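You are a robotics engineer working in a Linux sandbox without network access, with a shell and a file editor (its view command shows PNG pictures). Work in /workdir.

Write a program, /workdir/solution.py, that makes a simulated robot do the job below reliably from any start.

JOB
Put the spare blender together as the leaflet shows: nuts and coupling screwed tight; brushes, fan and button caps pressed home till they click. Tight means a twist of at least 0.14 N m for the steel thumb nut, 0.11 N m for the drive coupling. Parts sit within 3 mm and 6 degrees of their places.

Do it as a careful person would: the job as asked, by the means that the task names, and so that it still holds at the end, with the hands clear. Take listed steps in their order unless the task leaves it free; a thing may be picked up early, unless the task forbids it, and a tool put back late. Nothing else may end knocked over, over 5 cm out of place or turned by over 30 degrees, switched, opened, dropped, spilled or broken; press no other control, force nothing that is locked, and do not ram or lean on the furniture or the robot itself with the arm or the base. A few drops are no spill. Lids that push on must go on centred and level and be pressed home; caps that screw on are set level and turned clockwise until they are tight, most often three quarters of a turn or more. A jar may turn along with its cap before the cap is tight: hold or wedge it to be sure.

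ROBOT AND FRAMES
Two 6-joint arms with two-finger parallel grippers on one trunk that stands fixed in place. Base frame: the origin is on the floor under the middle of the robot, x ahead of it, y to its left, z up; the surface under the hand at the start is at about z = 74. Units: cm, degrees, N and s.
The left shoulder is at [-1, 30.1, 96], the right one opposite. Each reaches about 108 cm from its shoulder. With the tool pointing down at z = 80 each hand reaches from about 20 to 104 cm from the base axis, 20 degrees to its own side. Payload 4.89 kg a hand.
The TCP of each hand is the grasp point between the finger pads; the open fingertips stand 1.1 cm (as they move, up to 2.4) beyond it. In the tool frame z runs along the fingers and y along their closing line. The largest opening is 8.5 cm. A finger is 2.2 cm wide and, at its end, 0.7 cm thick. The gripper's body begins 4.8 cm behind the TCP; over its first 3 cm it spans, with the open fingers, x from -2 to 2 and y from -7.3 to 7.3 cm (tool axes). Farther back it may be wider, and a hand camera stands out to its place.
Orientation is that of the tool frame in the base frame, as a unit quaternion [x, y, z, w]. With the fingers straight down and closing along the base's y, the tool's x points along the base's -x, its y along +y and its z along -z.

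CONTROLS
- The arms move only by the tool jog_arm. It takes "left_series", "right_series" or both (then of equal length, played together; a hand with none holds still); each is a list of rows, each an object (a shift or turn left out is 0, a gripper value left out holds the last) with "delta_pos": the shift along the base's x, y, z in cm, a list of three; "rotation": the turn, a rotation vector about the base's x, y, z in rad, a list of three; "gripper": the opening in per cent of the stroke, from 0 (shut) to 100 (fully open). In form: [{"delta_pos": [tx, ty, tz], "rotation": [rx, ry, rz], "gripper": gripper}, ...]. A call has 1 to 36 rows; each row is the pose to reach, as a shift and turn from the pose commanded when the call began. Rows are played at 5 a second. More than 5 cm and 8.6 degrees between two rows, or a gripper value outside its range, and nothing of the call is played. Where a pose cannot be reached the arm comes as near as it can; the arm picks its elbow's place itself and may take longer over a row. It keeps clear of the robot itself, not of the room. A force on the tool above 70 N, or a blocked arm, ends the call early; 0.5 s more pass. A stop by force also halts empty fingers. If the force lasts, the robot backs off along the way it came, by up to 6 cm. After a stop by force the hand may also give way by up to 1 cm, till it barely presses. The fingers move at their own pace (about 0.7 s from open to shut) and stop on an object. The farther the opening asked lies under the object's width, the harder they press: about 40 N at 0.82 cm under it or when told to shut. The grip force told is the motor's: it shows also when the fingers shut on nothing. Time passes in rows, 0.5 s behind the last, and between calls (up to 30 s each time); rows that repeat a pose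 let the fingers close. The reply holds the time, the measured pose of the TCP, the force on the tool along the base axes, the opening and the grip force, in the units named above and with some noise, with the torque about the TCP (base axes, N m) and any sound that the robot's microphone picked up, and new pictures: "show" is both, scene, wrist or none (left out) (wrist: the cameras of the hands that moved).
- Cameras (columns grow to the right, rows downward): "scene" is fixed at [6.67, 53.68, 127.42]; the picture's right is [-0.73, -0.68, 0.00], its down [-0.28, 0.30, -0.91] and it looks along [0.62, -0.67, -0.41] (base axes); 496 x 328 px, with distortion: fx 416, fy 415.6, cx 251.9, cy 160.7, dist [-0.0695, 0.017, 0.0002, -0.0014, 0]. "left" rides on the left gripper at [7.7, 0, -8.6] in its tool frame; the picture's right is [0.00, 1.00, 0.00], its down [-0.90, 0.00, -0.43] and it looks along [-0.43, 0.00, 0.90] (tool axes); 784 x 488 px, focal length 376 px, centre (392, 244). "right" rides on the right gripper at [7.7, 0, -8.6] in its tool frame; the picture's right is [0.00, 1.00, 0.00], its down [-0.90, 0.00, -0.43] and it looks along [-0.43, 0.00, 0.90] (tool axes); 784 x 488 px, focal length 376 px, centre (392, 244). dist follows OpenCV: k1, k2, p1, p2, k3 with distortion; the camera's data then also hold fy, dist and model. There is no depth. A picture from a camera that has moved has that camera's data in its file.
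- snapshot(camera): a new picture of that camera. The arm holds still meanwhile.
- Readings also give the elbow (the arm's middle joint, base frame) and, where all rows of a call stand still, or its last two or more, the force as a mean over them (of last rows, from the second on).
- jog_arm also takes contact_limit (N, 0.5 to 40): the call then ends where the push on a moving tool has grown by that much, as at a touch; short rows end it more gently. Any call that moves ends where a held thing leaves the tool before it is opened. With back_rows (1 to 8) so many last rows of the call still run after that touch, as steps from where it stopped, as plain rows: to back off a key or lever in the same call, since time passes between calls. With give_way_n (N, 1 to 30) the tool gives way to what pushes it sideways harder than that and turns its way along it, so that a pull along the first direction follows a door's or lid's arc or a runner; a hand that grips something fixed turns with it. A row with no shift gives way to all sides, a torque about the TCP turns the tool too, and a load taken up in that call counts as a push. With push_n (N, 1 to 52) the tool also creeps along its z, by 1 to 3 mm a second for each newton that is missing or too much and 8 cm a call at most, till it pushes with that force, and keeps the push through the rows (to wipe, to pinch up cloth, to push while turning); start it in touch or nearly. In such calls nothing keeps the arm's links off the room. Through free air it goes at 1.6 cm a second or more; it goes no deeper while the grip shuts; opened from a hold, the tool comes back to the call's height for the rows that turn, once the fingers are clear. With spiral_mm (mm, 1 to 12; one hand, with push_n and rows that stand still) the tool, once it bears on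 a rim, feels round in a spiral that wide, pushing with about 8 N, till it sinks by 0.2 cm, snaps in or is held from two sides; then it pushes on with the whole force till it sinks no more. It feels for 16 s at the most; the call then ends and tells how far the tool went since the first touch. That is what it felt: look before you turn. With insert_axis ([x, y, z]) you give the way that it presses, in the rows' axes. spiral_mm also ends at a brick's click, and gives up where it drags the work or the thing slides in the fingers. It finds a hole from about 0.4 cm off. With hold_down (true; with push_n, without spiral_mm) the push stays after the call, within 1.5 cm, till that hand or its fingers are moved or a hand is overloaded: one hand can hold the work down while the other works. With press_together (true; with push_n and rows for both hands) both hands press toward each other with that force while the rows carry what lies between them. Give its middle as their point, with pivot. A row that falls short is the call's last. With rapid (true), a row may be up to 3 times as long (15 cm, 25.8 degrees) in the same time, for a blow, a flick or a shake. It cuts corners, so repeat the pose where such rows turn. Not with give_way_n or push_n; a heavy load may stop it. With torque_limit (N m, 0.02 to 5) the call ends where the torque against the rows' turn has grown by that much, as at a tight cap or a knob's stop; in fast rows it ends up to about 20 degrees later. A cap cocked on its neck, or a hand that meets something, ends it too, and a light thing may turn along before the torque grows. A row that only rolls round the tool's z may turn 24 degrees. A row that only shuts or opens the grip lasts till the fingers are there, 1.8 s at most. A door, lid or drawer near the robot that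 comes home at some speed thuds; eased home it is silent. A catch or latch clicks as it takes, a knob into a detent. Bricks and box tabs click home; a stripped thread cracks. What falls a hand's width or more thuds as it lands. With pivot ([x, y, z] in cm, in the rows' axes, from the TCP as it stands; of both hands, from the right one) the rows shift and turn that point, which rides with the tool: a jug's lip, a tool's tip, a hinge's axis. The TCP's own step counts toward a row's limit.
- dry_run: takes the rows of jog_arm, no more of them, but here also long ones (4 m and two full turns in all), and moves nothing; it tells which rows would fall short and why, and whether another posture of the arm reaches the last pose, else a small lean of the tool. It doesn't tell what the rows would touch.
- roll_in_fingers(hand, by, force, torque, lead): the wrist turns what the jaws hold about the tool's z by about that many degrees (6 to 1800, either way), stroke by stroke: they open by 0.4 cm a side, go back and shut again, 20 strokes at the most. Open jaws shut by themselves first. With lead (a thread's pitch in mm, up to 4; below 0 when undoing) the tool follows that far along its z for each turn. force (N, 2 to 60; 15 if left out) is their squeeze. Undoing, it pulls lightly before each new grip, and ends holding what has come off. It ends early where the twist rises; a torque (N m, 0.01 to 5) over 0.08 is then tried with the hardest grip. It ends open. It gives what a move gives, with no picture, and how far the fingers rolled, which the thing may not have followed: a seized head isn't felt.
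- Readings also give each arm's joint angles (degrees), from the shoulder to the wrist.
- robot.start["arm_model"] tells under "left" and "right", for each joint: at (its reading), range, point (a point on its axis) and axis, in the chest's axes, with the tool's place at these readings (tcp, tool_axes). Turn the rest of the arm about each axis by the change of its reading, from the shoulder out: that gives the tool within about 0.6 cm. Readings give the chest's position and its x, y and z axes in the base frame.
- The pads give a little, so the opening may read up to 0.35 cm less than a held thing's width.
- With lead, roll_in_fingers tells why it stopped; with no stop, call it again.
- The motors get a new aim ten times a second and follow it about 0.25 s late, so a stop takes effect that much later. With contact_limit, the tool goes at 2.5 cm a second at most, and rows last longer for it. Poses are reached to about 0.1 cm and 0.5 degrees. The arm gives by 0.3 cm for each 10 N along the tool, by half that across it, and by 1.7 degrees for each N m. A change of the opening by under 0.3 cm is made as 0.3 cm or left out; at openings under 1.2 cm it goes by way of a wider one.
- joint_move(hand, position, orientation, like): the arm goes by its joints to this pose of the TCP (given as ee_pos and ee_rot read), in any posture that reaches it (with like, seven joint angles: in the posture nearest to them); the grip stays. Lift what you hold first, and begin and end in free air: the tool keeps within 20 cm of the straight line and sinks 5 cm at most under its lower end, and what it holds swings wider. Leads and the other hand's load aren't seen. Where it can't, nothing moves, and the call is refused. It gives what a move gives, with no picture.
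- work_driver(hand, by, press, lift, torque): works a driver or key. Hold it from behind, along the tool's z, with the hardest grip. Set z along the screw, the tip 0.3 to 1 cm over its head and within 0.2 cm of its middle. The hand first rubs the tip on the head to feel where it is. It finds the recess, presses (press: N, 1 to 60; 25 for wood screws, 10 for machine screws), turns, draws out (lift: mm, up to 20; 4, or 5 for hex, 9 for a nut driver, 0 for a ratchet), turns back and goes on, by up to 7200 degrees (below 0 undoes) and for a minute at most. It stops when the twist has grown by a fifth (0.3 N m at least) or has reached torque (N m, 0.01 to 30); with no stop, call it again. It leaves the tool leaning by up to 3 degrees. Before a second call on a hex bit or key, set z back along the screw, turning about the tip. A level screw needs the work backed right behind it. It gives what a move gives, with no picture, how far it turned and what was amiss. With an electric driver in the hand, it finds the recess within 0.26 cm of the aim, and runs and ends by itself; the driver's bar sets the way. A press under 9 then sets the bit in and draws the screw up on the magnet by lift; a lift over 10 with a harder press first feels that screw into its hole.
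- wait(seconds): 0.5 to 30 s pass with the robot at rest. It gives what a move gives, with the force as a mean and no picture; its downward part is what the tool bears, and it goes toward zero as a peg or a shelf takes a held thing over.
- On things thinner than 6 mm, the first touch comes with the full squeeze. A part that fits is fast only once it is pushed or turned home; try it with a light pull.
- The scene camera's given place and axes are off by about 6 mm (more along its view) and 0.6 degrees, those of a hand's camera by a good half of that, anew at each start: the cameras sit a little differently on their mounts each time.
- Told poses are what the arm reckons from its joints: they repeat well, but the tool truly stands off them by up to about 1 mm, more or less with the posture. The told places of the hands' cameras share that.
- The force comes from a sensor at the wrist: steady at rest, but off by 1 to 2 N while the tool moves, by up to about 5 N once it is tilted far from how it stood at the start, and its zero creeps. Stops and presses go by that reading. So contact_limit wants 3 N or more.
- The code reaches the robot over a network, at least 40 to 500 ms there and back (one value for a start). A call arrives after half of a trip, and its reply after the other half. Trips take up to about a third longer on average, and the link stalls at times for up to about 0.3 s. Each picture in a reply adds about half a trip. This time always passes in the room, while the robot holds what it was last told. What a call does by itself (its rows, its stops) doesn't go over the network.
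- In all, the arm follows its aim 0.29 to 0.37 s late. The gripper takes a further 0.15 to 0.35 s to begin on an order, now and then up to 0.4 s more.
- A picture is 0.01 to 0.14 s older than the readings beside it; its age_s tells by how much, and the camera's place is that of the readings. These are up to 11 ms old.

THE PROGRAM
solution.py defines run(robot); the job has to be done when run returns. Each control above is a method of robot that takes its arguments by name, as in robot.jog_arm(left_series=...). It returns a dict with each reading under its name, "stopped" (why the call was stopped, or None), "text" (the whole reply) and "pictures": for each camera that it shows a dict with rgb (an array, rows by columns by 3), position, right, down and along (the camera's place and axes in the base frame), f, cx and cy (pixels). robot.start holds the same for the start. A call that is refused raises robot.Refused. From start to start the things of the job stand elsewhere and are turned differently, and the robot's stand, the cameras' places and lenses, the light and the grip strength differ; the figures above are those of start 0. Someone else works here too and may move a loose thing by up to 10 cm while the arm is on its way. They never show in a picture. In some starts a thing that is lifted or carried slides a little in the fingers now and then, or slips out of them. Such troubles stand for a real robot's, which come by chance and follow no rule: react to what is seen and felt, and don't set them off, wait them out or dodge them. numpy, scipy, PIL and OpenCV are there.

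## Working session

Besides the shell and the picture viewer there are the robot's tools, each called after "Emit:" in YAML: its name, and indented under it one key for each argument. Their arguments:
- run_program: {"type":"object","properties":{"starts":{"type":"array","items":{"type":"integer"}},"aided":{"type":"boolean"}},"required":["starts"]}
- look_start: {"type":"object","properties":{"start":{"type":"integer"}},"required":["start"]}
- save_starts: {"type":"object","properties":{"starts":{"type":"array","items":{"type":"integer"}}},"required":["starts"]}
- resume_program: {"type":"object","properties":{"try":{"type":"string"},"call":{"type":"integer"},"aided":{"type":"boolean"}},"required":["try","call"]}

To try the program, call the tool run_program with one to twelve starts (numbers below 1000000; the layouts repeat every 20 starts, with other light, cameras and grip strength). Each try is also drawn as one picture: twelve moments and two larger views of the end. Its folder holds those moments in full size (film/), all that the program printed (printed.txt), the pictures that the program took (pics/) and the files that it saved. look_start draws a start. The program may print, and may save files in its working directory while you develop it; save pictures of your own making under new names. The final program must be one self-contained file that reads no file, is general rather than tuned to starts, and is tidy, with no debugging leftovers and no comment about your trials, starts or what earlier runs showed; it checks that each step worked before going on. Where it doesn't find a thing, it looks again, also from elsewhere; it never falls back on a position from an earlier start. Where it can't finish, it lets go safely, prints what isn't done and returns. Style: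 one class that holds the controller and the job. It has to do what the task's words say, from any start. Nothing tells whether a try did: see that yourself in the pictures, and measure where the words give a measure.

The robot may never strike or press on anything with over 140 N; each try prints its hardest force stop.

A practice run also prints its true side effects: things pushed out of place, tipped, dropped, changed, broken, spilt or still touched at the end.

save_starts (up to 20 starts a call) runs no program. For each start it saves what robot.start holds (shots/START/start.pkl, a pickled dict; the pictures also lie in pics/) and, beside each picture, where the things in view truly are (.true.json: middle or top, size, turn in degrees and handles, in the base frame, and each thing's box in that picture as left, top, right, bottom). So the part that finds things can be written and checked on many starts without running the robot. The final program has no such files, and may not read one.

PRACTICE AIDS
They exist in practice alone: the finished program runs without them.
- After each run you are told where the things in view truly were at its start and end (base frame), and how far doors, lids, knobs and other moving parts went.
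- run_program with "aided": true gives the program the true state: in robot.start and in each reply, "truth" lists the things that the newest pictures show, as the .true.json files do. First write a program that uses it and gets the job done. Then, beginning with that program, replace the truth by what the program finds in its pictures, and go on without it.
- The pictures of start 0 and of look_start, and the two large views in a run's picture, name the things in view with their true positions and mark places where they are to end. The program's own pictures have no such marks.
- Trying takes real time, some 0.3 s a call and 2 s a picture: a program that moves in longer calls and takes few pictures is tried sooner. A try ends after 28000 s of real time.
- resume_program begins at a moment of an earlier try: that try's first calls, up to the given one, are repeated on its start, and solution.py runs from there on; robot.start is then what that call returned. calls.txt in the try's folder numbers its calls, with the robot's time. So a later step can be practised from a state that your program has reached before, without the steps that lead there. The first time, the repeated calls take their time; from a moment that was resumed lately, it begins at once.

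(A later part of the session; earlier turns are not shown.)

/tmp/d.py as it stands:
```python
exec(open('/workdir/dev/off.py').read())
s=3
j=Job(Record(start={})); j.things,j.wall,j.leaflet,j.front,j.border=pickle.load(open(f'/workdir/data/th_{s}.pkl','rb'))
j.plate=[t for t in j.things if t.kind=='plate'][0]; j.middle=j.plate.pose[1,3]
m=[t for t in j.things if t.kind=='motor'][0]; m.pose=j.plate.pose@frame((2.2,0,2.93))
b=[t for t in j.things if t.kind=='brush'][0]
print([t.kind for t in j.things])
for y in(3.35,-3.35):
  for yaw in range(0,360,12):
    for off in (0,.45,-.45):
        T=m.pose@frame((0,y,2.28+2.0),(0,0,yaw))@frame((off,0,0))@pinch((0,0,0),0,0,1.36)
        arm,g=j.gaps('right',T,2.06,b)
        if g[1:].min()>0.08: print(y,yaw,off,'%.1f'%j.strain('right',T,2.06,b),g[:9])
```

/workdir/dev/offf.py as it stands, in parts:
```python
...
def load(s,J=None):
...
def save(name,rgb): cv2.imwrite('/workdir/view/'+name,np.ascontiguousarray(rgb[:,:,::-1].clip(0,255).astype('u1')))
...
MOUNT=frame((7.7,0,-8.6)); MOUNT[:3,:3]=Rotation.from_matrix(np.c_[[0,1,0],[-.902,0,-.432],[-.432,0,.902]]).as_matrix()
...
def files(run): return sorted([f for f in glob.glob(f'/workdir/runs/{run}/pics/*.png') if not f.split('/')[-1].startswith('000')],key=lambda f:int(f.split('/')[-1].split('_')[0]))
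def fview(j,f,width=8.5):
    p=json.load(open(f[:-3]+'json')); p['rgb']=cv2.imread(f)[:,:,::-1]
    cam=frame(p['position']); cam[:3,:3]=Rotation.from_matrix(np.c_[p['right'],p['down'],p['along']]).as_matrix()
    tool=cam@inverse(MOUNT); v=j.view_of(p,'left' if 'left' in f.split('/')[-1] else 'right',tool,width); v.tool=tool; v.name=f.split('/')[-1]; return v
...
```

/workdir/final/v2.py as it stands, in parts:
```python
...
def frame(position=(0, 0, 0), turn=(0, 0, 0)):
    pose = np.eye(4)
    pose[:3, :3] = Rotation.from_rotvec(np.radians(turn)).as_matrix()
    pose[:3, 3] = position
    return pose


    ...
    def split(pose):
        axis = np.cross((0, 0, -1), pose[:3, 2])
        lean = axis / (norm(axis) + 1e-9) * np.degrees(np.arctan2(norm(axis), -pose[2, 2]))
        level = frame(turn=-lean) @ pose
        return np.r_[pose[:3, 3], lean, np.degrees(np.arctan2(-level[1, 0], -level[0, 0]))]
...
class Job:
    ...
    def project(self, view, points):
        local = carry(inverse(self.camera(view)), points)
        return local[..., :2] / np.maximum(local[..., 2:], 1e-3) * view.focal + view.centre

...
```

```bash
cd /workdir; sed -n 1430,1730p final/solution.py
```

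```text
        ranges = [(5, 4, 3, 2, 1.5)] + [(16, 12, 9, 6, 4, 3, 2, 1.5)] * (self.load.thing.kind in BULKY)
        fits = [self.fit([view], body, guess, doubt, screens, spans, axes) for guess, spans in product(guesses, ranges)]
        found = max(fits, key=lambda seen: seen.match + 0.2 * min(seen.pose[2, 3] - grip[2, 3], 0))
        return inverse(tool) @ found.pose @ body[0][1], found.match

    def measure_slide(self, view):
        if self.load.broad:
            return self.measure_hold(view, (0.3, 0.1, 0.5, 1.5, 4, 3), list(product([0], (0, 0.4), (0, -6, 6))))
        return self.measure_hold(view, (0.005, 0.01, 0.5, 0.1, 0.1, 0.1), [(0, down, 0) for down in (0, 0.25, 0.5, 0.75)])

    def check_hold(self, view):
        """Allows for how the thing has slid in the fingers since it was gripped; tells whether it still sits well."""
        self.check_grip()
        load, (looks, match), astray = self.load, self.measure_slide(view), False
        if not load.broad:
            starts = list(product((-1, -0.5, 0.5, 1), (-0.4, 0.1, 0.7), [0]))
            aside, better = self.measure_hold(view, (0.3, 0.01, 0.3, 0.1, 0.1, 0.1), starts)
            if better > match + 0.24:
                looks, astray = aside, True
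        slide = looks @ inverse(load.looks)
        if load.broad or astray or not -0.35 < slide[2, 3] < 0.2:
            load.hold, load.looks = slide @ load.hold, looks
        return load.broad or not astray and norm(slide[:3, 3]) < 0.4

    def assembly(self):
        return [thing for thing in self.things if thing.seat]

    def locate(self, views, host):
        """Finds the host in the views, with all that is put together on the plate if it belongs there."""
        group = self.assembly() if host.seat else [host]
        screens = [(SHAPES[thing.kind], thing.pose) for thing in self.things
                   if not thing.lost and not any(thing is other for other in group + [self.load and self.load.thing])]
        bodies = [(SHAPES[thing.kind], inverse(host.pose) @ thing.pose) for thing in group]
        placed = [(SHAPES[thing.kind], thing.pose) for thing in group]
        fullest = max(views, key=lambda view: len(self.contour(view, placed, screens)[0]))
        guess = self.sweep(fullest, bodies, host.pose, 0.6, screens=screens)
        found = self.fit(views, bodies, guess, (0.5, 0.5, 0.15, 0.1, 0.1, 3), screens)
        if found.match < 0.35:
            host.lost = True
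            raise RuntimeError(f'the {host.kind} is not where it was')
        for thing, (_, offset) in zip(group, bodies):
            thing.pose = levelled(found.pose @ offset, thing.pose[2, 3])
        screens += [(SHAPES[thing.kind], thing.pose) for thing in group if thing is not host]
        found = self.fit(views, [(SHAPES[host.kind], np.eye(4))], host.pose, (0.15, 0.15, 0.05, 0.3, 0.3, 3), screens,
                         (7, 5, 4, 3, 2, 1.5))
        host.pose = levelled(found.pose, host.pose[2, 3])

    def aim(self, plan, host, entry, guide=None):
        """Carries the thing over its place and measures where that is."""
        hand, offset = plan.hand, inverse(host.pose) @ plan.goal
        above, views = raised(plan.goal @ inverse(self.load.hold), entry + (7 if plan.thing.kind == 'fan' else 3)), []
        twice = guide or host.kind == 'holder' or plan.thing.kind in ('deck', 'coupling')
        for pose in ([self.side_view(hand, above, self.load.width, plan.goal[:3, 3])] if twice else []) + [above]:
            self.travel(hand, pose)
            self.check_grip()
            views.insert(0, self.look(hand))
        if not self.check_hold(views[0]) and host.seat:
            raise RuntimeError(f'the {plan.thing.kind} has slid in the fingers')
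        self.locate(views, host)
        goal = host.pose @ offset
        if guide:
            body, tip = [(SHAPES[guide], np.eye(4))], raised(goal, entry)
            found = self.fit(views, body, self.sweep(views[0], body, tip, 0.3), (0.3, 0.3, 0.1, 0.1, 0.1, 0.1))
            if found.match > 0.35:
                goal[:2, 3] = found.pose[:2, 3]
        return goal

    def release(self):
        load = self.load
        load.thing.pose = self.tool(load.hand) @ load.hold
        self.load = None
        self.grip(load.hand, max(load.width + 0.7, 1.4))
        self.nudge(load.hand, (0, 0, 3))

    def height(self, goal):
        """How far the held thing is above the goal."""
        self.check_grip()
        return (self.tool(self.load.hand) @ self.load.hold)[2, 3] - goal[2, 3]

    def sink(self, goal, beyond):
        """Goes down to a little beyond the goal, again after each touch that gives."""
        before, left = np.inf, self.height(goal)
        while before - left > 0.1 and left > 0.1:
            stopped = self.nudge(self.load.hand, (0, 0, -left - beyond), max(0.2, left / 24), contact_limit=8)
            before, left = left, self.height(goal)
            if not stopped:
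                break

    def lower(self, goal, entry, beyond):
        above = raised(goal @ inverse(self.load.hold), entry + 0.5)
        self.glide(self.load.hand, above, step=1.5)
        self.settle(self.load.hand, above)
        self.sink(goal, beyond)

    def spiral(self):
        self.jog(self.load.hand, np.zeros((3, 3)), push_n=8, spiral_mm=4, insert_axis=[0, 0, -1])

    def feel(self, step, goal):
        """Works a part that has stayed on a rim further in, by a push or else in a spiral, for as long as that helps."""
        before = np.inf
        while step.caught < self.height(goal) < before - 0.15:
            before = self.height(goal)
            self.jog('right', np.zeros((3, 3)), push_n=16 if step.kind == 'seal' else 8)
            if self.height(goal) > max(step.caught, before - 0.15):
                self.spiral()

    def press(self, forces):
        """Pushes harder and harder, till something clicks."""
        for force in forces:
            self.jog('right', np.zeros((4, 3)), push_n=force)
            if self.clicked:
                break
        self.nudge('right', (0, 0, 0.033 * force))

    def tamp(self, step):
        """Presses a part home with the fingertips on its top, where it can't slide in them."""
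        self.grip('right', 1.2 if step.guide else 0)
        self.nudge('right', (0, 0, -2.6), 0.25, contact_limit=5)
        self.press((16, 26, 36, 46, 52) if step.click else (16, 32, 46))
        self.nudge('right', (0, 0, 3))

    def screw(self, step):
        """Rolls a part down its thread till the twist comes at once; undoes it if that comes too soon or never."""
        hand, rolled = self.load.hand, 0
        self.jog(hand, np.zeros((4, 3)), push_n=8)
        for _ in range(5):
            reply = self.call('roll_in_fingers', hand=hand, by=1440, force=15, torque=1.35 * step.twist, lead=1.0)
            rolled, tight = rolled + reply['fingers rolled'], 'torque' in (reply['stopped'] or '')
            if reply['stopped'] and (not tight or reply['fingers rolled'] < 45):
                break
        if tight and rolled > 720:
            return True
        self.call('roll_in_fingers', hand=hand, by=-min(rolled + 360, 1800), force=30, lead=-1.0)
        self.grip(hand, self.load.width - KINDS[step.kind].squeeze)
        return False

    def find(self, kind):
        return next(thing for thing in self.things if thing.kind == kind)

    def stand_up(self, plan):
        """Puts a brush or the board into its stand."""
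        thing = plan.thing
        for tries_left in (2, 1, 0):
            goal = plan.goal = self.aim(plan, self.find(STANDS[thing.kind]), 0.7)
            self.lower(goal, 0.7, 0)
            if self.height(goal) > 0.4:
                self.spiral()
            if self.height(goal) < 0.4 or not tries_left:
                break
            self.lift(1)
        self.release()
        thing.pose = raised(goal, -0.85) if thing.kind == 'brush' else raised(goal, -0.6) @ stance('board', 0)

    def set_down(self, plan):
        if plan.thing.kind in STANDS and plan.goal[2, 2] > 0.9:
            return self.stand_up(plan)
        self.travel(plan.hand, raised(plan.goal @ inverse(self.load.hold), 1.2))
        rest = raised(plan.goal, min(0, TABLE - carry(plan.goal, skin(plan.thing.kind))[:, 2].min()))
        self.sink(rest, 0.3)
        self.release()
        plan.thing.pose, plan.thing.lost = rest, False

    def fetch(self, step):
        """Takes a part for the step in the right hand, by way of a resting place if need be."""
        for _ in range(8):
            if any(thing.lost for thing in self.assembly()):
                self.search_assembly()
            needed = step.kind, STANDS.get(step.kind)
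            for thing in [thing for thing in self.things if thing.lost and thing.kind in needed]:
                self.search(thing)
                if thing.lost:
                    raise RuntimeError(f'the {thing.kind} is not to be seen')
            seat = raised(self.find(step.host).pose @ step.seat, step.short)
            goals = [seat @ spin(yaw) for yaw in range(0, 360, KINDS[step.kind].period or 12)]
            things = [thing for thing in self.things if thing.kind == step.kind and not thing.seat]
            things = [thing for thing in things if thing.fallen] or things
            plans = list(filter(None, (self.next_move(thing, goals) for thing in things)))
            plan = min(plans, key=lambda plan: plan.strain) if plans else self.rescue(things[0])
            if not plan:
                things[0].lost = True
                raise RuntimeError(f'no hand can get at the {step.kind}')
            self.park(OTHER[plan.hand])
            if self.sight(plan):
                self.take(plan)
                if plan.goals is goals:
                    return plan
                if not plan.goals:
                    return self.hand_over(plan.thing, goals)
                self.set_down(plan)
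        raise RuntimeError(f'the {step.kind} does not stay where it is put')

    def confirm(self, thing, seat, fast):
        """Looks from two sides whether a part that was let go sits in its place."""
        above = raised(self.tool('right'), 2)
        self.glide('right', above)
        views = [self.look('right')]
        self.travel('right', self.side_view('right', above, self.width('right'), seat[:3, 3]))
        views.append(self.look('right'))
        body = [(SHAPES[thing.kind], frame(turn=turn_of(stance(thing.kind, 0))))]
        doubt = 0.15, 0.15, 0.4, 1, 1, 2 if KINDS[thing.kind].period else 0.01
        fits = [self.fit(views, body, raised(seat, lift), doubt, self.bodies(thing), (6, 4, 3, 2, 1.5))
                for lift in (0, 0.4, 0.8)]
        seen = max(fits, key=lambda seen: seen.match)
        if not fast and seen.match < 0.35:
            thing.pose, thing.lost = seat, True
            raise RuntimeError(f'the {thing.kind} is not in its place')
        if not fast and seen.pose[2, 3] - seat[2, 3] > 0.45:
            thing.pose = seen.pose
            raise RuntimeError(f'the {thing.kind} sits too high')
        thing.pose = seat

    def enter(self, step, goal):
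        """Takes the held part down onto or into its guide; tells whether it got there."""
        self.lower(goal, step.entry, 0 if step.short else 0.3)
        self.feel(step, goal)
        if not step.short and not step.twist:
            self.press((8, 16) if step.tight or self.height(goal) > 0.15 else (8,))
        return self.clicked or self.height(goal) < step.caught

    def insert(self, step, plan):
        thing, self.clicked = plan.thing, False
        for _ in range(2):
            goal = plan.goal = self.aim(plan, self.find(step.host), step.entry, step.guide)
            if self.enter(step, goal) and (not step.twist or self.screw(step)):
                break
            self.lift(step.entry + 1 - self.height(goal))
        else:
            raise RuntimeError(f'the {step.kind} does not go in')
        self.release()
        if step.tight and not self.clicked:
            self.tamp(step)
        self.confirm(thing, raised(goal, -step.short), self.clicked or step.twist)
        if step.click and not self.clicked:
            raise RuntimeError(f'the {step.kind} has not clicked')
        thing.seat = True

    def recover(self):
        """Empties the hand after a mishap."""
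        load = self.load
        if load:
            load.thing.fallen = True
            self.park(OTHER[load.hand])
        if load and self.gripping():
            for places in (places for tilt in (0, 270, 90, 180) for places in self.resting_places(load.thing, tilt)):
                goal = self.best_goal(load.hand, load.thing, load.hold, load.width, places)[1]
                if goal is not None:
                    return self.set_down(Record(hand=load.hand, thing=load.thing, goal=goal))
            self.set_down(Record(hand=load.hand, thing=load.thing, goal=load.source))
        elif load:
            thing, place, self.load = load.thing, self.tool(load.hand) @ load.hold, None
            thing.lost = norm((place - load.source)[:2, 3]) > 3
            thing.pose = place if thing.lost else load.source
            self.grip(load.hand, load.width + 0.7)
            self.nudge(load.hand, (0, 0, 4))

    def complete(self, step):
        for _ in range(10):
            try:
                self.recover()
                return self.insert(step, self.fetch(step))
            except MISHAPS as trouble:
                print(f'Mishap with the {step.kind}: {trouble}.')
        raise RuntimeError(f'the {step.kind} could not be put in')

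    def withdraw(self):
        """Sets down what is still held and takes the hands away from the work."""
        for action in (self.recover, self.let_go, lambda: self.park('right'), lambda: self.park('left')):
            try:
                action()
            except MISHAPS as trouble:
                print(f'While withdrawing: {trouble}.')

    def let_go(self):
        if self.load:
            self.nudge(self.load.hand, (0, 0, -18), contact_limit=8)
            self.release()

    def run(self):
        done = 0
        try:
            self.survey()
            for step in STEPS:
                self.complete(step)
                done += 1
            print('The blender is put together.')
        except MISHAPS as trouble:
            print(f'Not finished: {trouble}. Still to be put in: {", ".join(step.kind for step in STEPS[done:])}.')
        if self.wall is not None:
            self.withdraw()


def run(robot):
    Job(robot).run()
```

```bash
cd /workdir; sed -n 794,892p final/solution.py; ls runs/038_start82 runs/038_start82/film; ls runs/038_start82/pics | wc -l; cat dev/offf.py; cat /tmp/c5.py
```

```text
    def find_plate(self, views, chart):
        """Finds the plate, after the deck that looks much like it; tells whether both are there."""
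        bare, table = self.table_on(chart)
        self.things = []
        for kind in ('deck', 'plate'):
            found = self.seek(views, chart, kind, [0], 1, table)
            if not found or found[0].score < 0.38:
                return False
            self.plate = self.add(kind, found[0].pose)
        self.find_bounds(chart, bare)
        return True

    def find_holder(self, views, board):
        """Finds the holder: under the board if that stands, else near its last place."""
        known = [thing for thing in self.things if thing.kind == 'holder']
        standing = board.pose[2, 2] > 0.9
        under = frame((*board.pose[:2, 3], TABLE), (0, 0, turn_of(board.pose)[2]))
        guess = under if standing or not known else known[0].pose
        screens = [] if standing else [(SHAPES['board'], board.pose)]
        views = self.best_views(views, 'holder', guess, screens)
        seen = self.examine(views, 'holder', guess, 0.7 if standing else 2, screens)
        if standing or not known or seen.match > 0.45:
            self.things = [thing for thing in self.things if thing.kind != 'holder']
            self.add('holder', seen.pose)

    def find_parts(self, views, chart):
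        allowed = self.table_on(chart)[1] & self.on_table(chart)
        for kind in (kind for kind in KINDS if kind not in ('deck', 'plate', 'holder')):
            found = self.seek(views, chart, kind, [90 if kind == 'brush' else 0], KINDS[kind].count, allowed)
            for number in range(KINDS[kind].count):
                if number >= len(found) or found[number].score < 0.2:
                    self.add(kind, self.plate.pose).lost = True
                elif self.add(kind, found[number].pose).kind == 'board':
                    self.find_holder(views, self.things[-1])
        vacant = ((chart.bare > 0.2) | (self.room_on(chart) < 2)).astype(np.uint8)
        vacant = cv2.dilate(vacant, np.ones((3, 3), np.uint8))
        self.vacant = cv2.morphologyEx(vacant, cv2.MORPH_OPEN, np.ones((11, 11), np.uint8))

    # ---- moving ----

    def call(self, name, **arguments):
        try:
            reply = getattr(self.robot, name)(**arguments)
        except self.robot.Refused as refusal:
            raise RuntimeError(f'a move was refused: {refusal}')
        self.state.update(reply)
        heard = ' '.join(line for line in reply['text'].splitlines() if line.startswith('heard'))
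        self.clicked |= 'snap' in heard or 'click' in heard
        return reply

    def tool(self, hand):
        pose = frame(self.state[hand + '_ee_pos'])
        pose[:3, :3] = Rotation.from_quat(self.state[hand + '_ee_rot']).as_matrix()
        return pose

    def width(self, hand):
        return self.state[hand + '_width']

    def load_of(self, hand):
        return self.load if self.load and self.load.hand == hand else None

    def look(self, hand):
        picture = self.call('snapshot', camera=hand)['pictures'][hand]
        view = self.view_of(picture, hand, self.tool(hand), self.width(hand))
        if self.load_of(hand):
            view.held = [(SHAPES[self.load.thing.kind], self.tool(hand) @ self.load.hold)]
        return view

    def jog(self, hand, shifts, turns=None, opening=None, **options):
        rows = [{'delta_pos': [float(value) for value in shift]} for shift in shifts]
        for row, turn in zip(rows, turns or ()):
            row['rotation'] = np.radians(turn).tolist()
        if opening is not None:
            rows[0]['gripper'] = float(np.clip(opening / 0.085, 0, 100))
        return self.call('jog_arm', **{hand + '_series': rows}, **options)

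    def follow(self, hand, path, opening=None, **options):
        for first in range(0, len(path), 36):
            start, poses = self.tool(hand), path[first:first + 36]
            reply = self.jog(hand, [pose[:3, 3] - start[:3, 3] for pose in poses],
                             [turn_of(pose[:3, :3] @ start[:3, :3].T) for pose in poses], opening, **options)
            if reply['stopped']:
                raise RuntimeError(f'the {hand} hand was stopped on its way')
        if norm(self.tool(hand)[:3, 3] - path[-1][:3, 3]) > 1:
            raise RuntimeError(f'the {hand} hand fell short')

    def glide(self, hand, goal, opening=None, step=4.0, **options):
        self.follow(hand, route(hand, self.tool(hand), goal, step) + [goal], opening, **options)

    def nudge(self, hand, shift, step=1.0, **options):
        """A straight move from the commanded pose; tells why it was stopped, if it was."""
        count = int(np.clip(np.ceil(norm(shift) / step), 1, 36))
        return self.jog(hand, np.outer(np.arange(1, count + 1) / count, shift), **options)['stopped']

    def settle(self, hand, goal):
        for gain in (0.7, 0.5, 0.5, 0.5, 0.5, 0.5):
            tool = self.tool(hand)
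            shift, turn = goal[:3, 3] - tool[:3, 3], turn_of(goal[:3, :3] @ tool[:3, :3].T)
            if norm(shift[:2]) < 0.035 and abs(shift[2]) < 0.07 and norm(turn) < 0.4:
runs/038_start82:
calls.txt
film
film.png
pics
printed.txt
solution.py

runs/038_start82/film:
00_0s.png
01_35s.png
02_112s.png
03_163s.png
04_232s.png
05_361s.png
06_506s.png
07_790s.png
08_949s.png
09_1122s.png
10_1413s.png
11_1573s.png
532
import pickle,sys,time,os
open('/tmp/all_%d.py'%os.getpid(),'w').write(open('/workdir/final/solution.py').read())
exec(compile(open('/tmp/all_%d.py'%os.getpid()).read(),'/tmp/all_%d.py'%os.getpid(),'exec'))
np.set_printoptions(precision=2, suppress=True, linewidth=200)
def load(s,J=None):
    j=(J or Job)(Record(start={})); vs=[]; truth={}
    for d in pickle.load(open(f'/workdir/data/sv_{s}.pkl','rb')):
        p=dict(d['pic']); p['rgb']=cv2.imdecode(p['rgb'],1)
        vs.append(j.view_of(p,d['hand'],d['tool'],d['width']))
        for t in d['truth'] or []:
            truth[(t['name'],round(t['centre'][0]),round(t['centre'][1]))]=t
    for h in HANDS:
        sh=shade_of(np.vstack([v.mixed[::4,::4][v.clear[::4,::4]>0] for v in vs if v.hand==h]))
        j.wood[h]=np.median(sh[(sh[:,2]>0.2)&(sh[:,1]>0.08)],0)
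    return j,vs,list(truth.values())
def save(name,rgb): cv2.imwrite('/workdir/view/'+name,np.ascontiguousarray(rgb[:,:,::-1].clip(0,255).astype('u1')))
NAMES={'rubber mount':'mount','blender motor':'motor','circuit board':'board','capacitor':'capacitor','blender housing':'housing','blender deck':'deck','shaft seal':'seal','carbon brush':'brush','cooling fan':'fan','steel thumb nut':'nut','drive coupling':'coupling',**{c+' button cap':c for c in BUTTONS}}
exec(open('/workdir/dev/pfit.py').read())
I4=np.eye(4)
def old(j,name):
    d=pickle.load(open(f'/workdir/runs/005_start2/{name}.pkl','rb')); p=d['pic']
    cam=frame(p['position']); cam[:3,:3]=np.c_[p['right'],p['down'],p['along']]
    m=frame((7.7,0,-8.6)); m[:3,:3]=np.c_[[0,1,0],[-.9,0,-.43],[-.43,0,.9]]
    return j.view_of(p,'right',cam@inverse(m),8.5)
import json,glob
MOUNT=frame((7.7,0,-8.6)); MOUNT[:3,:3]=Rotation.from_matrix(np.c_[[0,1,0],[-.902,0,-.432],[-.432,0,.902]]).as_matrix()
def ck(path):
    j=Job(Record(start={})); j.__dict__.update(pickle.load(open(glob.glob('/workdir/runs/'+path)[0],'rb'))); return j
def pics(run): return sorted(glob.glob(f'/workdir/runs/{run}_*/pics/*_right.png'),key=lambda f:int(f.split('/')[-1].split('_')[0]))
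def pic(j,f,width=3):
    p=json.load(open(f[:-3]+'json')); p['rgb']=cv2.imread(f)[:,:,::-1]
    cam=frame(p['position']); cam[:3,:3]=np.c_[p['right'],p['down'],p['along']]
    return j.view_of(p,'right',cam@inverse(MOUNT),width)
def ck(path):
    j=Job(Record(start={})); j.__dict__.update(pickle.load(open(glob.glob('/workdir/runs/'+path)[0],'rb'))); return j
def vw(j,run,n):
    """view taken by call n of a run folder"""
    d=glob.glob('/workdir/runs/'+run)[0]; ns=sorted(int(f.split('_')[-1][:-4]) for f in glob.glob(d+'/v_*.pkl'))
    fs=sorted([f for f in glob.glob(d+'/pics/*.png') if not f.split('/')[-1].startswith('000')],key=lambda f:int(f.split('/')[-1].split('_')[0]))
    f=fs[ns.index(n)-len(ns)]; i=pickle.load(open(d+'/v_%03d.pkl'%n,'rb'))
    p=json.load(open(f[:-3]+'json')); p['rgb']=cv2.imread(f)[:,:,::-1]
    v=j.view_of(p,i['hand'],i['tool'],i['width']); assert norm(v.told-i['told'])<.05; v.held=i['held']; v.tool=i['tool']; v.truth=i['truth']; return v

_ck=ck
def ck(path):
    j=_ck(path)
    for t in j.things: t.barred=[b for b in getattr(t,'barred',[]) if b.shape==(4,4)]; t.fallen=getattr(t,'fallen',False)
    j.parked={hand: hull(posture(hand, j.berth(hand)), j.berth(hand)) for hand in HANDS}
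    return j

def files(run): return sorted([f for f in glob.glob(f'/workdir/runs/{run}/pics/*.png') if not f.split('/')[-1].startswith('000')],key=lambda f:int(f.split('/')[-1].split('_')[0]))
def fview(j,f,width=8.5):
    p=json.load(open(f[:-3]+'json')); p['rgb']=cv2.imread(f)[:,:,::-1]
    cam=frame(p['position']); cam[:3,:3]=Rotation.from_matrix(np.c_[p['right'],p['down'],p['along']]).as_matrix()
    tool=cam@inverse(MOUNT); v=j.view_of(p,'left' if 'left' in f.split('/')[-1] else 'right',tool,width); v.tool=tool; v.name=f.split('/')[-1]; return v
def overlay(j,view,bodies,zoom=1):
    im=cv2.resize((view.mixed@UNMIX).clip(0,255).astype('u1'),None,fx=zoom,fy=zoom,interpolation=cv2.INTER_CUBIC)
    if bodies:
        p,w=j.contour(view,bodies)
        for u in np.round((j.project(view,p)+.5)*zoom-.5).astype(int): cv2.circle(im,(int(u[0]),int(u[1])),max(zoom-1,0),(0,255,0),-1)
    return im
def survey(run,verbose=True):
    j=Job(Record(start={})); vs=[fview(j,f) for f in files(run)[:27]]
    n=next(i for i,v in enumerate(vs) if v.tool[2,3]<99); sv=vs[:n]
    j.gauge_wood(sv); j.find_plate(sv,j.chart(sv,*AREA)); j.plate.seat=True
    cv=[v for v in vs[n:n+5] if norm(carry(v.tool,(0,0,19))-j.plate.pose[:3,3]-(0,0,1.5))<1.2]
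    return j,sv,cv
exec(open('/workdir/dev/offf.py').read())
for run in sys.argv[1:]:
    j,sv,cv=survey(run); it=iter(cv); j.glide=lambda *a: None; j.look=lambda h: next(it); j.scan_table=lambda: sv
    j.survey(); print(run,j.plate.pose[:3,3],len(j.things),[t.kind for t in j.things if t.lost],[j.mount_error[h][:3,3] for h in HANDS])
```

View /workdir/runs/038_start82/film.png

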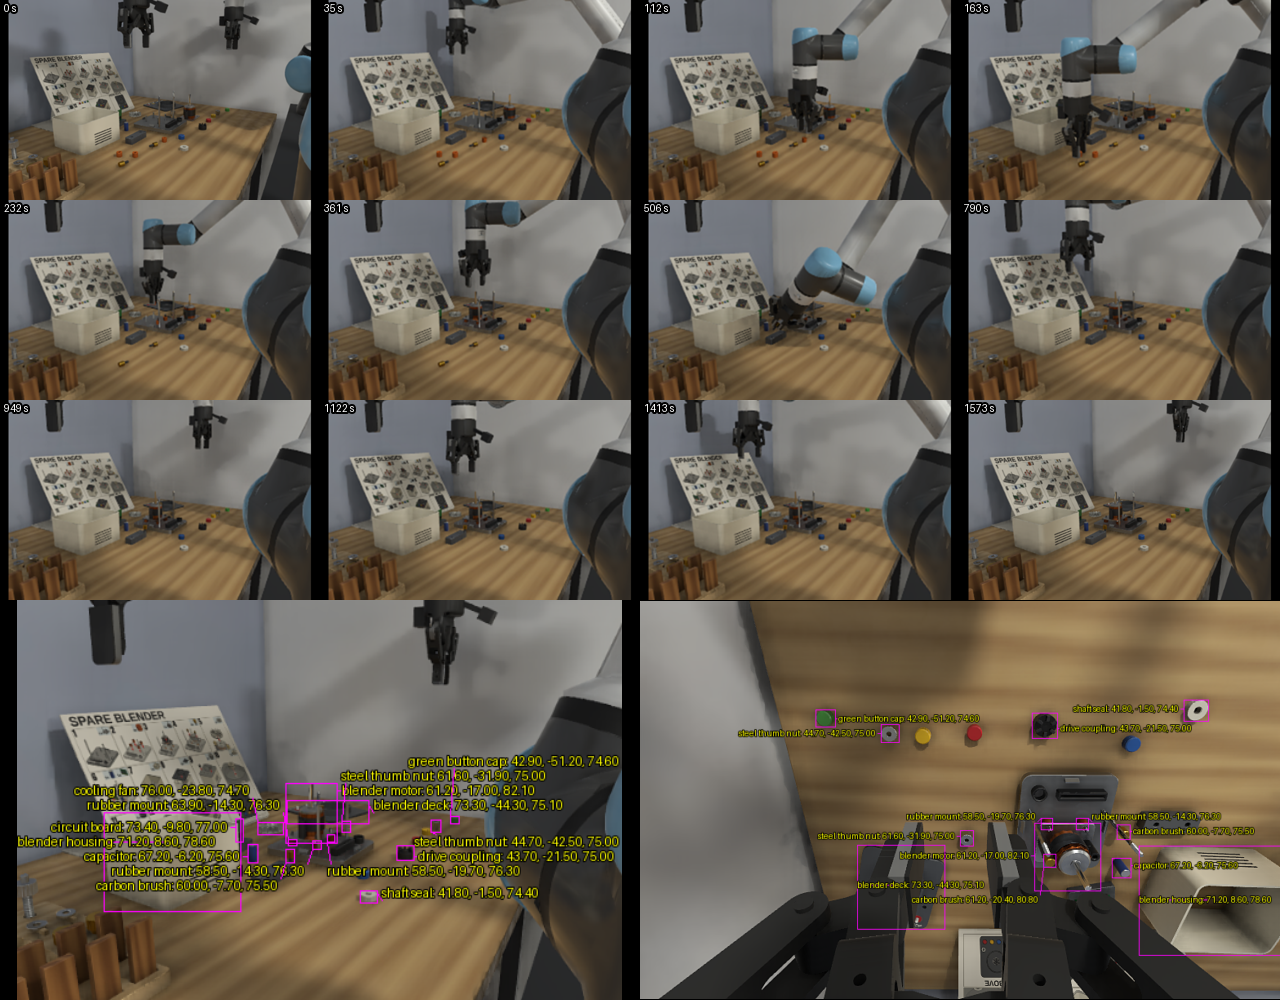

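View /workdir/runs/038_start86/film.png

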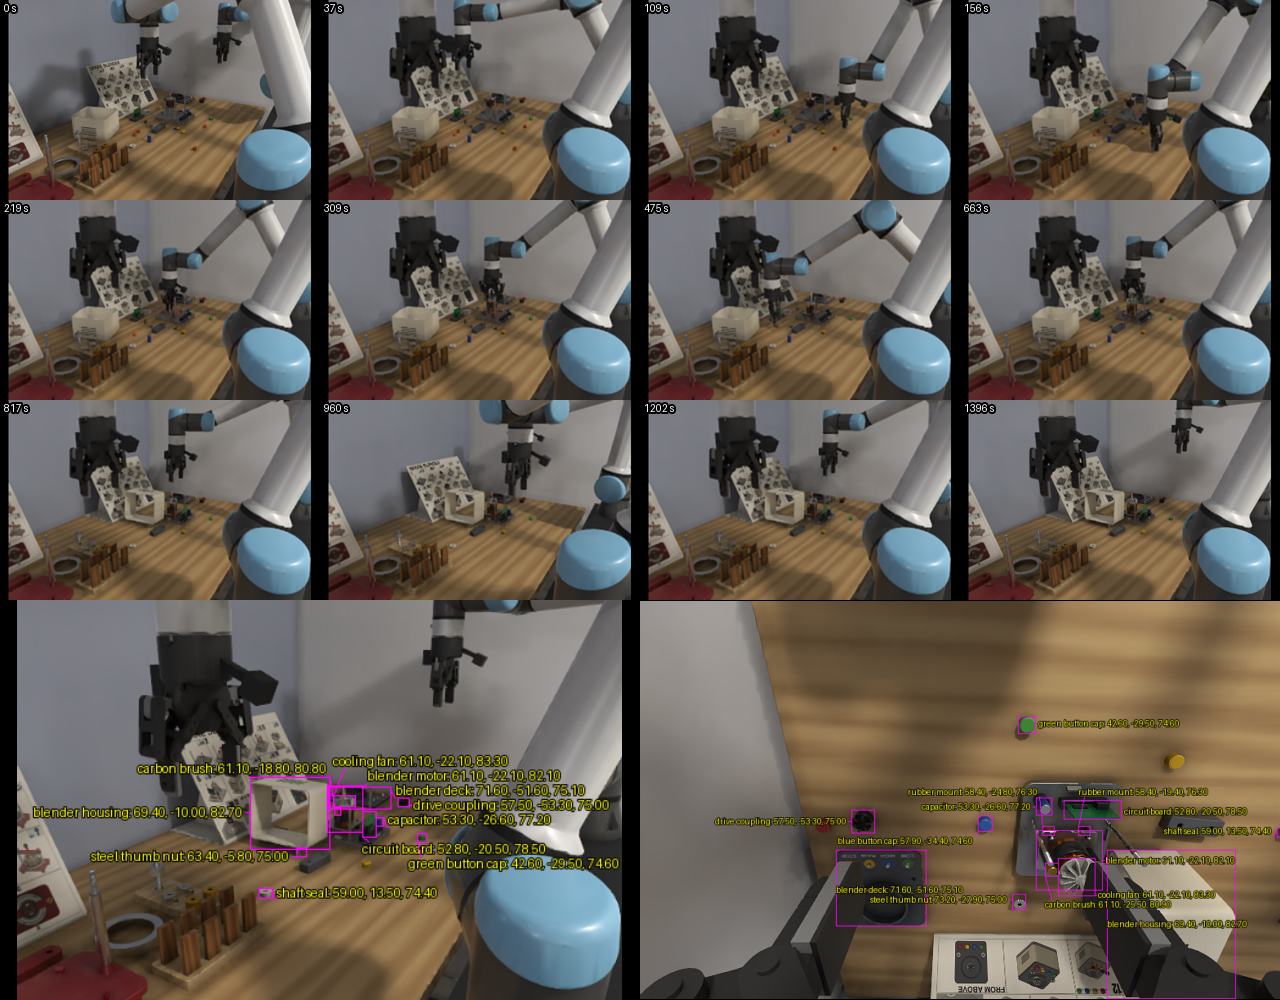

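```bash
cd /workdir; grep -n -i "stop\|leav\|left the" runs/038_start82/calls.txt | head -20; head -5 runs/038_start82/calls.txt; cat dev/logtail.py
```

```text
1 1.7 s jog_arm
2 4.4 s jog_arm
3 4.7 s snapshot
4 6.9 s jog_arm
5 7.3 s snapshot


import pickle, time, os, traceback, glob
np.set_printoptions(precision=2, suppress=True, linewidth=250)
LOG=open('log.txt','w',buffering=1)
def say(*a): print(*[('%.2f'%x if isinstance(x,(float,np.floating)) else x) for x in a],file=LOG)
class Dev(Job):
    n=0; k=0; truth=None
    def call(s,name,**a):
        r=super().call(name,**a); s.n+=1
        if r.get('truth'): s.truth=r['truth']
        extra=[l for l in r['text'].split('\n') if l and not l.startswith(('time:','left_','right_','chest','taken','stops so far','left joints','right joints','truth'))]
        if extra or r['stopped']: say('   #%d'%s.n,name,' | '.join(extra)[:200].replace('the force on the tool changed by as much as was asked; the commanded pose now lies on the row\'s line, as far along as the tool got','touch'))
        return r
    def rep(s,tag,h='right'): say('  ',tag,'#%d'%s.n,'p',s.tool(h)[:3,3],'F',np.array(s.state[h+'_wrist_force']),'w',s.width(h),'g',s.state[h+'_grip_force'])
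    def keep(s):
        pickle.dump({k:v for k,v in s.__dict__.items() if k not in('robot','state')},open('ck_%d.pkl'%s.n,'wb')); say('== checkpoint',s.n,'t',s.state['time'],'cpu %.0f'%time.process_time())
    def back(s,path): s.__dict__.update(pickle.load(open(glob.glob('/workdir/runs/'+path)[0],'rb')))
    def look(s,hand):
        v=super().look(hand)
        pickle.dump(dict(hand=hand,tool=s.tool(hand),width=s.width(hand),told=v.told,held=v.held,truth=s.truth),open('v_%03d.pkl'%s.n,'wb')); return v
    def complete(s,step):
        s.k=[x is step for x in STEPS].index(True); s.keep(); say('#### step',s.k,step.kind); return super().complete(step)
    def true(s,kind):
        word={'board':'circuit','mount':'rubber mount'}.get(kind,kind)
        say('   TRUTH',[(t['centre'],t.get('tilt',0),t['yaw']) for t in s.truth or [] if word in t['name'] and 'stand' not in t['name']])
    def search(s,thing):
        s.keep(); super().search(thing); say('search',thing.kind,thing.lost,thing.pose[:3,3],thing.pose[:3,2]); s.true(thing.kind)
    def align(s,v,d):
        f=super().align(v,d); e=s.mount_error[v[0].hand]; say('align',f.pose[:3,3],f.match,e[:3,3],turn_of(e)); return f
    def grip(s,h,o): super().grip(h,o); s.rep('grip %.2f'%o,h)
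    def sight(s,p):
        say('plan',p.thing.kind,p.hand,p.strain,'makeshift'*p.makeshift,p.goal[:3,3],'#%d'%s.n); a=p.thing.pose
        r=super().sight(p); say('seen',p.thing.pose[:3,3],p.thing.pose[:3,3]-a[:3,3],r); return r
    def check_hold(s,v):
        a=s.load.hold; r=super().check_hold(v); d=s.load.hold@inverse(a); say('hold',carry(d,(0,0,1.8))-(0,0,1.8),turn_of(d),r); return r
    def enter(s,step,goal):
        s.keep(); r=super().enter(step,goal); say('enter',r,goal[:3,3],'off',(s.tool('right')@s.load.hold)[:3,3]-goal[:3,3]); return r
    def spiral(s): super().spiral(); s.rep('spiral')
    def screw(s,step): r=super().screw(step); s.rep('screw %s'%r); return r
    def confirm(s,thing,seat,fast):
        try: super().confirm(thing,seat,fast)
        finally: say('placed',thing.kind,seat[:3,3],fast); s.true(thing.kind)
    def fetch(s,step):
        try: return super().fetch(step)
        except Exception as e: say('!!!!',repr(e),'#%d'%s.n,traceback.format_exc() if type(e)!=RuntimeError else ''); raise
    def insert(s,step,plan):
        try: return super().insert(step,plan)
        except Exception as e: say('!!!!',repr(e),'#%d'%s.n,traceback.format_exc() if type(e)!=RuntimeError else ''); raise
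def upto(j,n):
    try:
        while j.k<n: j.complete(STEPS[j.k]); j.k+=1
        j.park('right'); print('done')
    except Exception as e: say(traceback.format_exc()); print('FAILED at',j.k,repr(e))
def run(robot): Dev(robot).run()
```

```bash
cd /workdir; cat > /tmp/a1.py <<'E'
exec(open('/workdir/dev/offf.py').read())
j=Job(Record(start={}))
for run,P in (('038_start82',(60,-7.7,75.5)),('038_start86',(69.4,-10,82.7))):
    fs=files(run); print(run,len(fs))
    for i,f in enumerate(fs):
        p=json.load(open(f[:-3]+'json'))
        cam=frame(p['position']); cam[:3,:3]=Rotation.from_matrix(np.c_[p['right'],p['down'],p['along']]).as_matrix(); t=cam@inverse(MOUNT)
        if 50<i<125: print(i,f.split('/')[-1],t[:3,3],t[:3,2],p.get('time'))
E
python /tmp/a1.py | awk 'NR<2 || 1' | cut -c1-100 | sed -n '1,45p;100,150p'
```

```text
038_start82 263
51 216_right.png [ 61.08 -17.    88.08] [-0. -0. -1.] None
52 219_right.png [ 61.09 -16.92  91.12] [ 0.01 -0.   -1.  ] None
53 221_right.png [53.82  0.71 84.66] [-0.53  0.47 -0.7 ] None
54 224_right.png [49.9  -0.25 81.59] [ 0.26  0.66 -0.71] None
55 230_right.png [49.94 -0.26 76.59] [ 0.25  0.66 -0.71] None
56 233_right.png [56.65 -2.39 82.46] [ 0.69 -0.15 -0.71] None
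57 247_right.png [58.65 -3.28 86.82] [-0.  0. -1.] None
58 249_right.png [58.21 -3.09 83.77] [-0. -0. -1.] None
59 256_right.png [58.2  -3.14 78.86] [-0. -0. -1.] None
60 259_right.png [ 60.94 -20.77  88.11] [ 0.   -0.01 -1.  ] None
61 270_right.png [ 60.89 -20.79  88.54] [ 0.  0. -1.] None
62 272_right.png [ 61.46 -20.69  91.57] [-0. -0. -1.] None
63 275_right.png [48.28 16.02 84.83] [ 0.4  -0.3  -0.87] None
64 277_right.png [51.39 16.89 81.81] [-0.14 -0.48 -0.87] None
65 282_right.png [51.34 16.92 76.71] [-0.14 -0.47 -0.87] None
66 287_right.png [56.5  -2.42 81.9 ] [ 0.85 -0.18 -0.49] None
67 294_right.png [58.76 -3.26 86.85] [ 0.  0. -1.] None
68 297_right.png [58.23 -3.02 83.84] [ 0. -0. -1.] None
69 308_right.png [58.16 -3.16 78.9 ] [ 0. -0. -1.] None
70 315_right.png [ 56.15 -16.05  97.03] [ 0. -0. -1.] None
71 317_right.png [56.22 -2.05 97.04] [-0.  0. -1.] None
72 319_right.png [66.16 -2.1  96.98] [-0.  0. -1.] None
73 321_right.png [ 66.15 -16.07  97.05] [ 0. -0. -1.] None
74 326_left.png [ 26.96  17.92 100.93] [-0.  0. -1.] None
75 328_left.png [ 38.08  17.94 100.91] [ 0.  0. -1.] None
76 330_left.png [ 50.98  17.92 100.93] [-0.  0. -1.] None
77 332_left.png [ 64.99  17.91 100.97] [ 0. -0. -1.] None
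78 334_left.png [ 76.    17.9  100.92] [-0. -0. -1.] None
79 336_left.png [ 74.03  17.98 100.91] [ 0.34 -0.   -0.94] None
80 339_right.png [ 37.96 -29.06 100.96] [-0. -0. -1.] None
81 341_right.png [ 51.03 -28.95 101.06] [-0. -0. -1.] None
82 343_right.png [ 65.   -29.09 101.  ] [-0. -0. -1.] None
83 345_right.png [ 75.98 -28.95 100.95] [-0. -0. -1.] None
84 348_right.png [ 73.99 -29.04 101.02] [ 0.34  0.   -0.94] None
85 350_right.png [ 74.04  -6.02 100.96] [ 0.34 -0.   -0.94] None
86 352_right.png [ 75.97  -6.09 101.06] [ 0.  0. -1.] None
87 354_right.png [ 65.    -5.95 100.97] [ 0. -0. -1.] None
88 356_right.png [ 50.99  -6.04 101.04] [-0.  0. -1.] None
89 358_right.png [ 38.04  -6.01 100.99] [-0.01 -0.   -1.  ] None
90 360_right.png [ 26.95  -6.01 100.96] [-0. -0. -1.] None
91 363_right.png [ 56.24 -16.01  97.01] [-0. -0. -1.] None
92 365_right.png [56.1  -2.04 97.06] [-0.  0. -1.] None
93 367_right.png [66.18 -2.14 97.01] [-0.  0. -1.] None
94 369_right.png [ 66.19 -16.03  97.02] [-0.  0. -1.] None
74 339_right.png [58.72 -8.38 86.8 ] [ 0.01 -0.   -1.  ] None
75 341_right.png [58.33 -8.12 83.77] [ 0. -0. -1.] None
76 352_right.png [58.2  -8.08 78.86] [ 0. -0. -1.] None
77 355_right.png [ 61.21 -25.79  88.08] [-0.  0. -1.] None
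78 367_right.png [ 61.07 -25.88  88.77] [ 0.  0. -1.] None
79 369_right.png [ 61.55 -25.68  91.77] [ 0.  0. -1.] None
80 372_right.png [ 76.42 -21.17  84.15] [ 0. -0. -1.] None
81 374_right.png [ 76.43 -21.21  81.13] [ 0. -0. -1.] None
82 385_right.png [ 76.43 -21.32  76.19] [-0.   -0.01 -1.  ] None
83 388_right.png [ 61.25 -22.05  99.54] [ 0.01 -0.01 -1.  ] None
84 390_right.png [ 61.24 -22.11  96.52] [-0.   -0.01 -1.  ] None
85 412_right.png [ 60.7  -22.74  90.92] [-0.   -0.01 -1.  ] None
86 414_right.png [ 61.65 -22.81  93.99] [ 0.01 -0.   -1.  ] None
87 416_right.png [55.88  6.23 86.12] [ 0. -0. -1.] None
88 418_right.png [55.98  6.18 83.07] [ 0.01 -0.   -1.  ] None
89 426_right.png [55.93  6.26 78.08] [ 0. -0. -1.] None
90 429_right.png [ 53.37 -26.57  83.85] [ 0.  0. -1.] None
91 443_right.png [ 53.31 -26.56  84.65] [ 0.   -0.01 -1.  ] None
92 445_right.png [ 53.4  -26.55  87.81] [ 0.   -0.01 -1.  ] None
93 448_right.png [ 75.02 -11.37  88.17] [-0.   -0.04 -1.  ] None
94 450_right.png [ 75.27 -11.59  85.22] [-0.04 -0.01 -1.  ] None
95 452_right.png [ 75.17 -11.95  88.22] [ 0.02  0.07 -1.  ] None
96 454_right.png [ 74.89 -11.63  85.26] [ 0.06  0.   -1.  ] None
97 458_right.png [ 74.91 -11.63  80.29] [ 0.07 -0.01 -1.  ] None
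98 461_right.png [ 53.53 -20.45  85.99] [-0. -0. -1.] None
99 473_right.png [ 53.43 -20.46  86.79] [-0. -0. -1.] None
100 475_right.png [ 53.45 -20.49  89.7 ] [ 0. -0. -1.] None
101 477_right.png [81.21  2.03 91.15] [ 0. -0. -1.] None
102 479_right.png [73.75  7.74 88.24] [ 0.01 -0.   -1.  ] None
103 486_right.png [73.75  7.81 83.07] [ 0. -0. -1.] None
104 492_right.png [ 55.08 -28.87  96.96] [ 0.  0. -1.] None
105 495_right.png [ 54.99 -14.93  97.02] [-0. -0. -1.] None
106 497_right.png [ 65.09 -14.83  97.01] [-0. -0. -1.] None
107 499_right.png [ 65.08 -28.88  97.02] [-0.  0. -1.] None
108 503_left.png [ 26.96  17.96 100.95] [ 0.  0. -1.] None
109 505_left.png [ 38.06  17.94 100.91] [ 0.  0. -1.] None
110 507_left.png [ 50.88  17.91 100.9 ] [-0.  0. -1.] None
111 509_left.png [ 65.03  18.02 100.89] [-0.  0. -1.] None
112 511_left.png [ 75.95  17.9  100.95] [-0.  0. -1.] None
113 513_left.png [ 74.    17.9  100.97] [ 0.34 -0.   -0.94] None
114 516_right.png [ 37.94 -29.01 101.02] [ 0. -0. -1.] None
115 518_right.png [ 51.02 -28.95 101.03] [-0.01  0.   -1.  ] None
116 520_right.png [ 65.01 -28.99 101.05] [ 0. -0. -1.] None
117 522_right.png [ 75.97 -29.04 100.99] [ 0. -0. -1.] None
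118 524_right.png [ 74.01 -28.97 101.13] [ 0.34  0.01 -0.94] None
119 526_right.png [ 73.93  -5.97 100.98] [ 0.34  0.   -0.94] None
120 528_right.png [ 75.96  -6.06 101.08] [-0.  0. -1.] None
121 531_right.png [ 65.02  -6.01 100.94] [-0.  0. -1.] None
122 533_right.png [ 50.97  -5.96 101.03] [ 0.  0. -1.] None
123 535_right.png [ 37.96  -6.07 101.04] [-0. -0. -1.] None
124 537_right.png [ 27.02  -6.01 101.02] [-0. -0. -1.] None
```

```bash
cd /workdir; cat > /tmp/a2.py <<'E'
exec(open('/workdir/dev/offf.py').read())
j=Job(Record(start={}))
def crop(run,idx,P,r,z):
    fs=files(run); out=[]
    for i in idx:
        v=fview(j,fs[i]); u=j.project(v,np.array([P]))[0].astype(int); im=cv2.imread(fs[i])[:,:,::-1]
        im=np.pad(im,((300,300),(300,300),(0,0)))[u[1]+300-r:u[1]+300+r,u[0]+300-r:u[0]+300+r]
        out.append(cv2.resize(im,None,fx=z,fy=z,interpolation=cv2.INTER_CUBIC))
    return np.hstack(out)
a=crop('038_start82',[70,71,72,73],(60,-7.7,75.5),50,3)
b=crop('038_start86',[105,106,120,121],(69.4,-10,80),150,1)
save('f.png',np.vstack([a*1.3,b]))
E
python /tmp/a2.py
```

```text
(no output)
```

View /workdir/view/f.png

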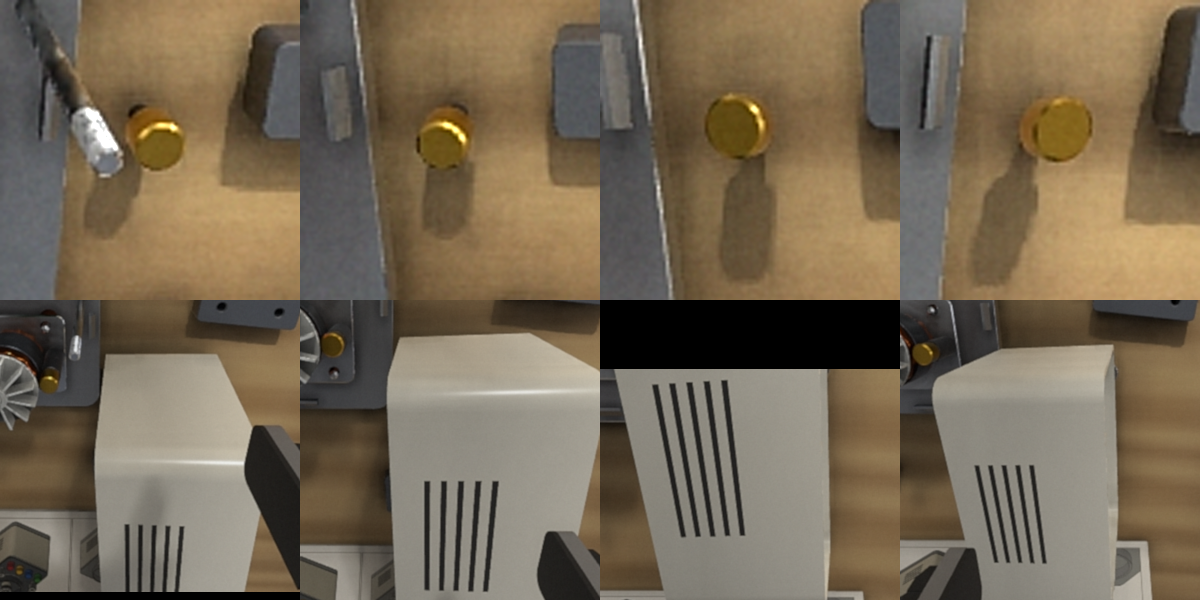

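```bash
cd /workdir; for d in runs/0[2-3]*; do n=$(cat $d/printed.txt $d/log.txt 2>/dev/null | grep -a -i -E "Mishap|Not fin|put together|FAILED" | sed -e 's/Mishap with the //' -e 's/the right hand was stopped on its way/SLIP/' -e 's/Still to be.*//' -e 's/The blender is put together/OK/' | uniq | cut -c1-60 | tr '\n' '|' | cut -c1-230); echo "${d#runs/} $n"; done | grep -v -E "^[0-9a-z_]+ (OK\.\|)?$" | tail -60; ls -d runs/0[2-3]* | wc -l
```

```text
020_start21 FAILED at 10 ValueError('still held')|
020_start23 FAILED at 6 RuntimeError('the brush is not in its place')|
020_start24 FAILED at 6 RuntimeError('the brush is not in its place')|
021_start26 Not finished: the brush could not be put in. |
023_start40 Not finished: the board could not be put in. |
023_start53 Not finished: the red could not be put in. |
023_start58 Not finished: the board could not be put in. |
025_start40 FAILED at 9 RuntimeError('the board could not be put in')|
026_start40 FAILED at 9 RuntimeError('the board could not be put in')|
033_start52 Not finished: the brush could not be put in. |
034_start69 Not finished: the seal could not be put in. |
034_start70 Not finished: the brush could not be put in. |
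036_start74 mount: the mount is not in its place.|mount: the mount has slid in the fingers.|mount: the mount is not in its place.|mount: the mount is not where it was.|mount: the mount is not in the fingers.|mount: the mount is not where it w
036_start75 mount: the mount is not in the fingers.|mount: the mount is not where it was.|OK.|
036_start76 yellow: the yellow does not go in.|OK.|
036_start77 mount: SLIP.|deck: the deck is not in the fingers.|seal: the seal is not in the fingers.|Not finished: the seal could not be put in. |
036_start78 blue: SLIP.|OK.|
036_start79 board: the board is not in the fingers.|OK.|
036_start80 board: the board has slid in the fingers.|red: the red is not where it was.|OK.|
037_start77 mount: the mount is not in the fingers.|mount: the mount is not where it was.|brush: SLIP.|deck: SLIP.|OK.|
038_start81 nut: SLIP.|green: SLIP.|OK.|
038_start82 brush: SLIP.|brush: the brush is not to be seen.|brush: the brush is not where it was.|Not finished: the brush could not be put in. |
038_start84 fan: SLIP.|OK.|
038_start85 brush: the brush is not in the fingers.|brush: the brush is not where it was.|OK.|
038_start86 brush: SLIP.|housing: SLIP.|housing: the housing is not to be seen.|Not finished: the housing could not be put in. |
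038_start87 brush: the brush is not where it was.|OK.|
84
```

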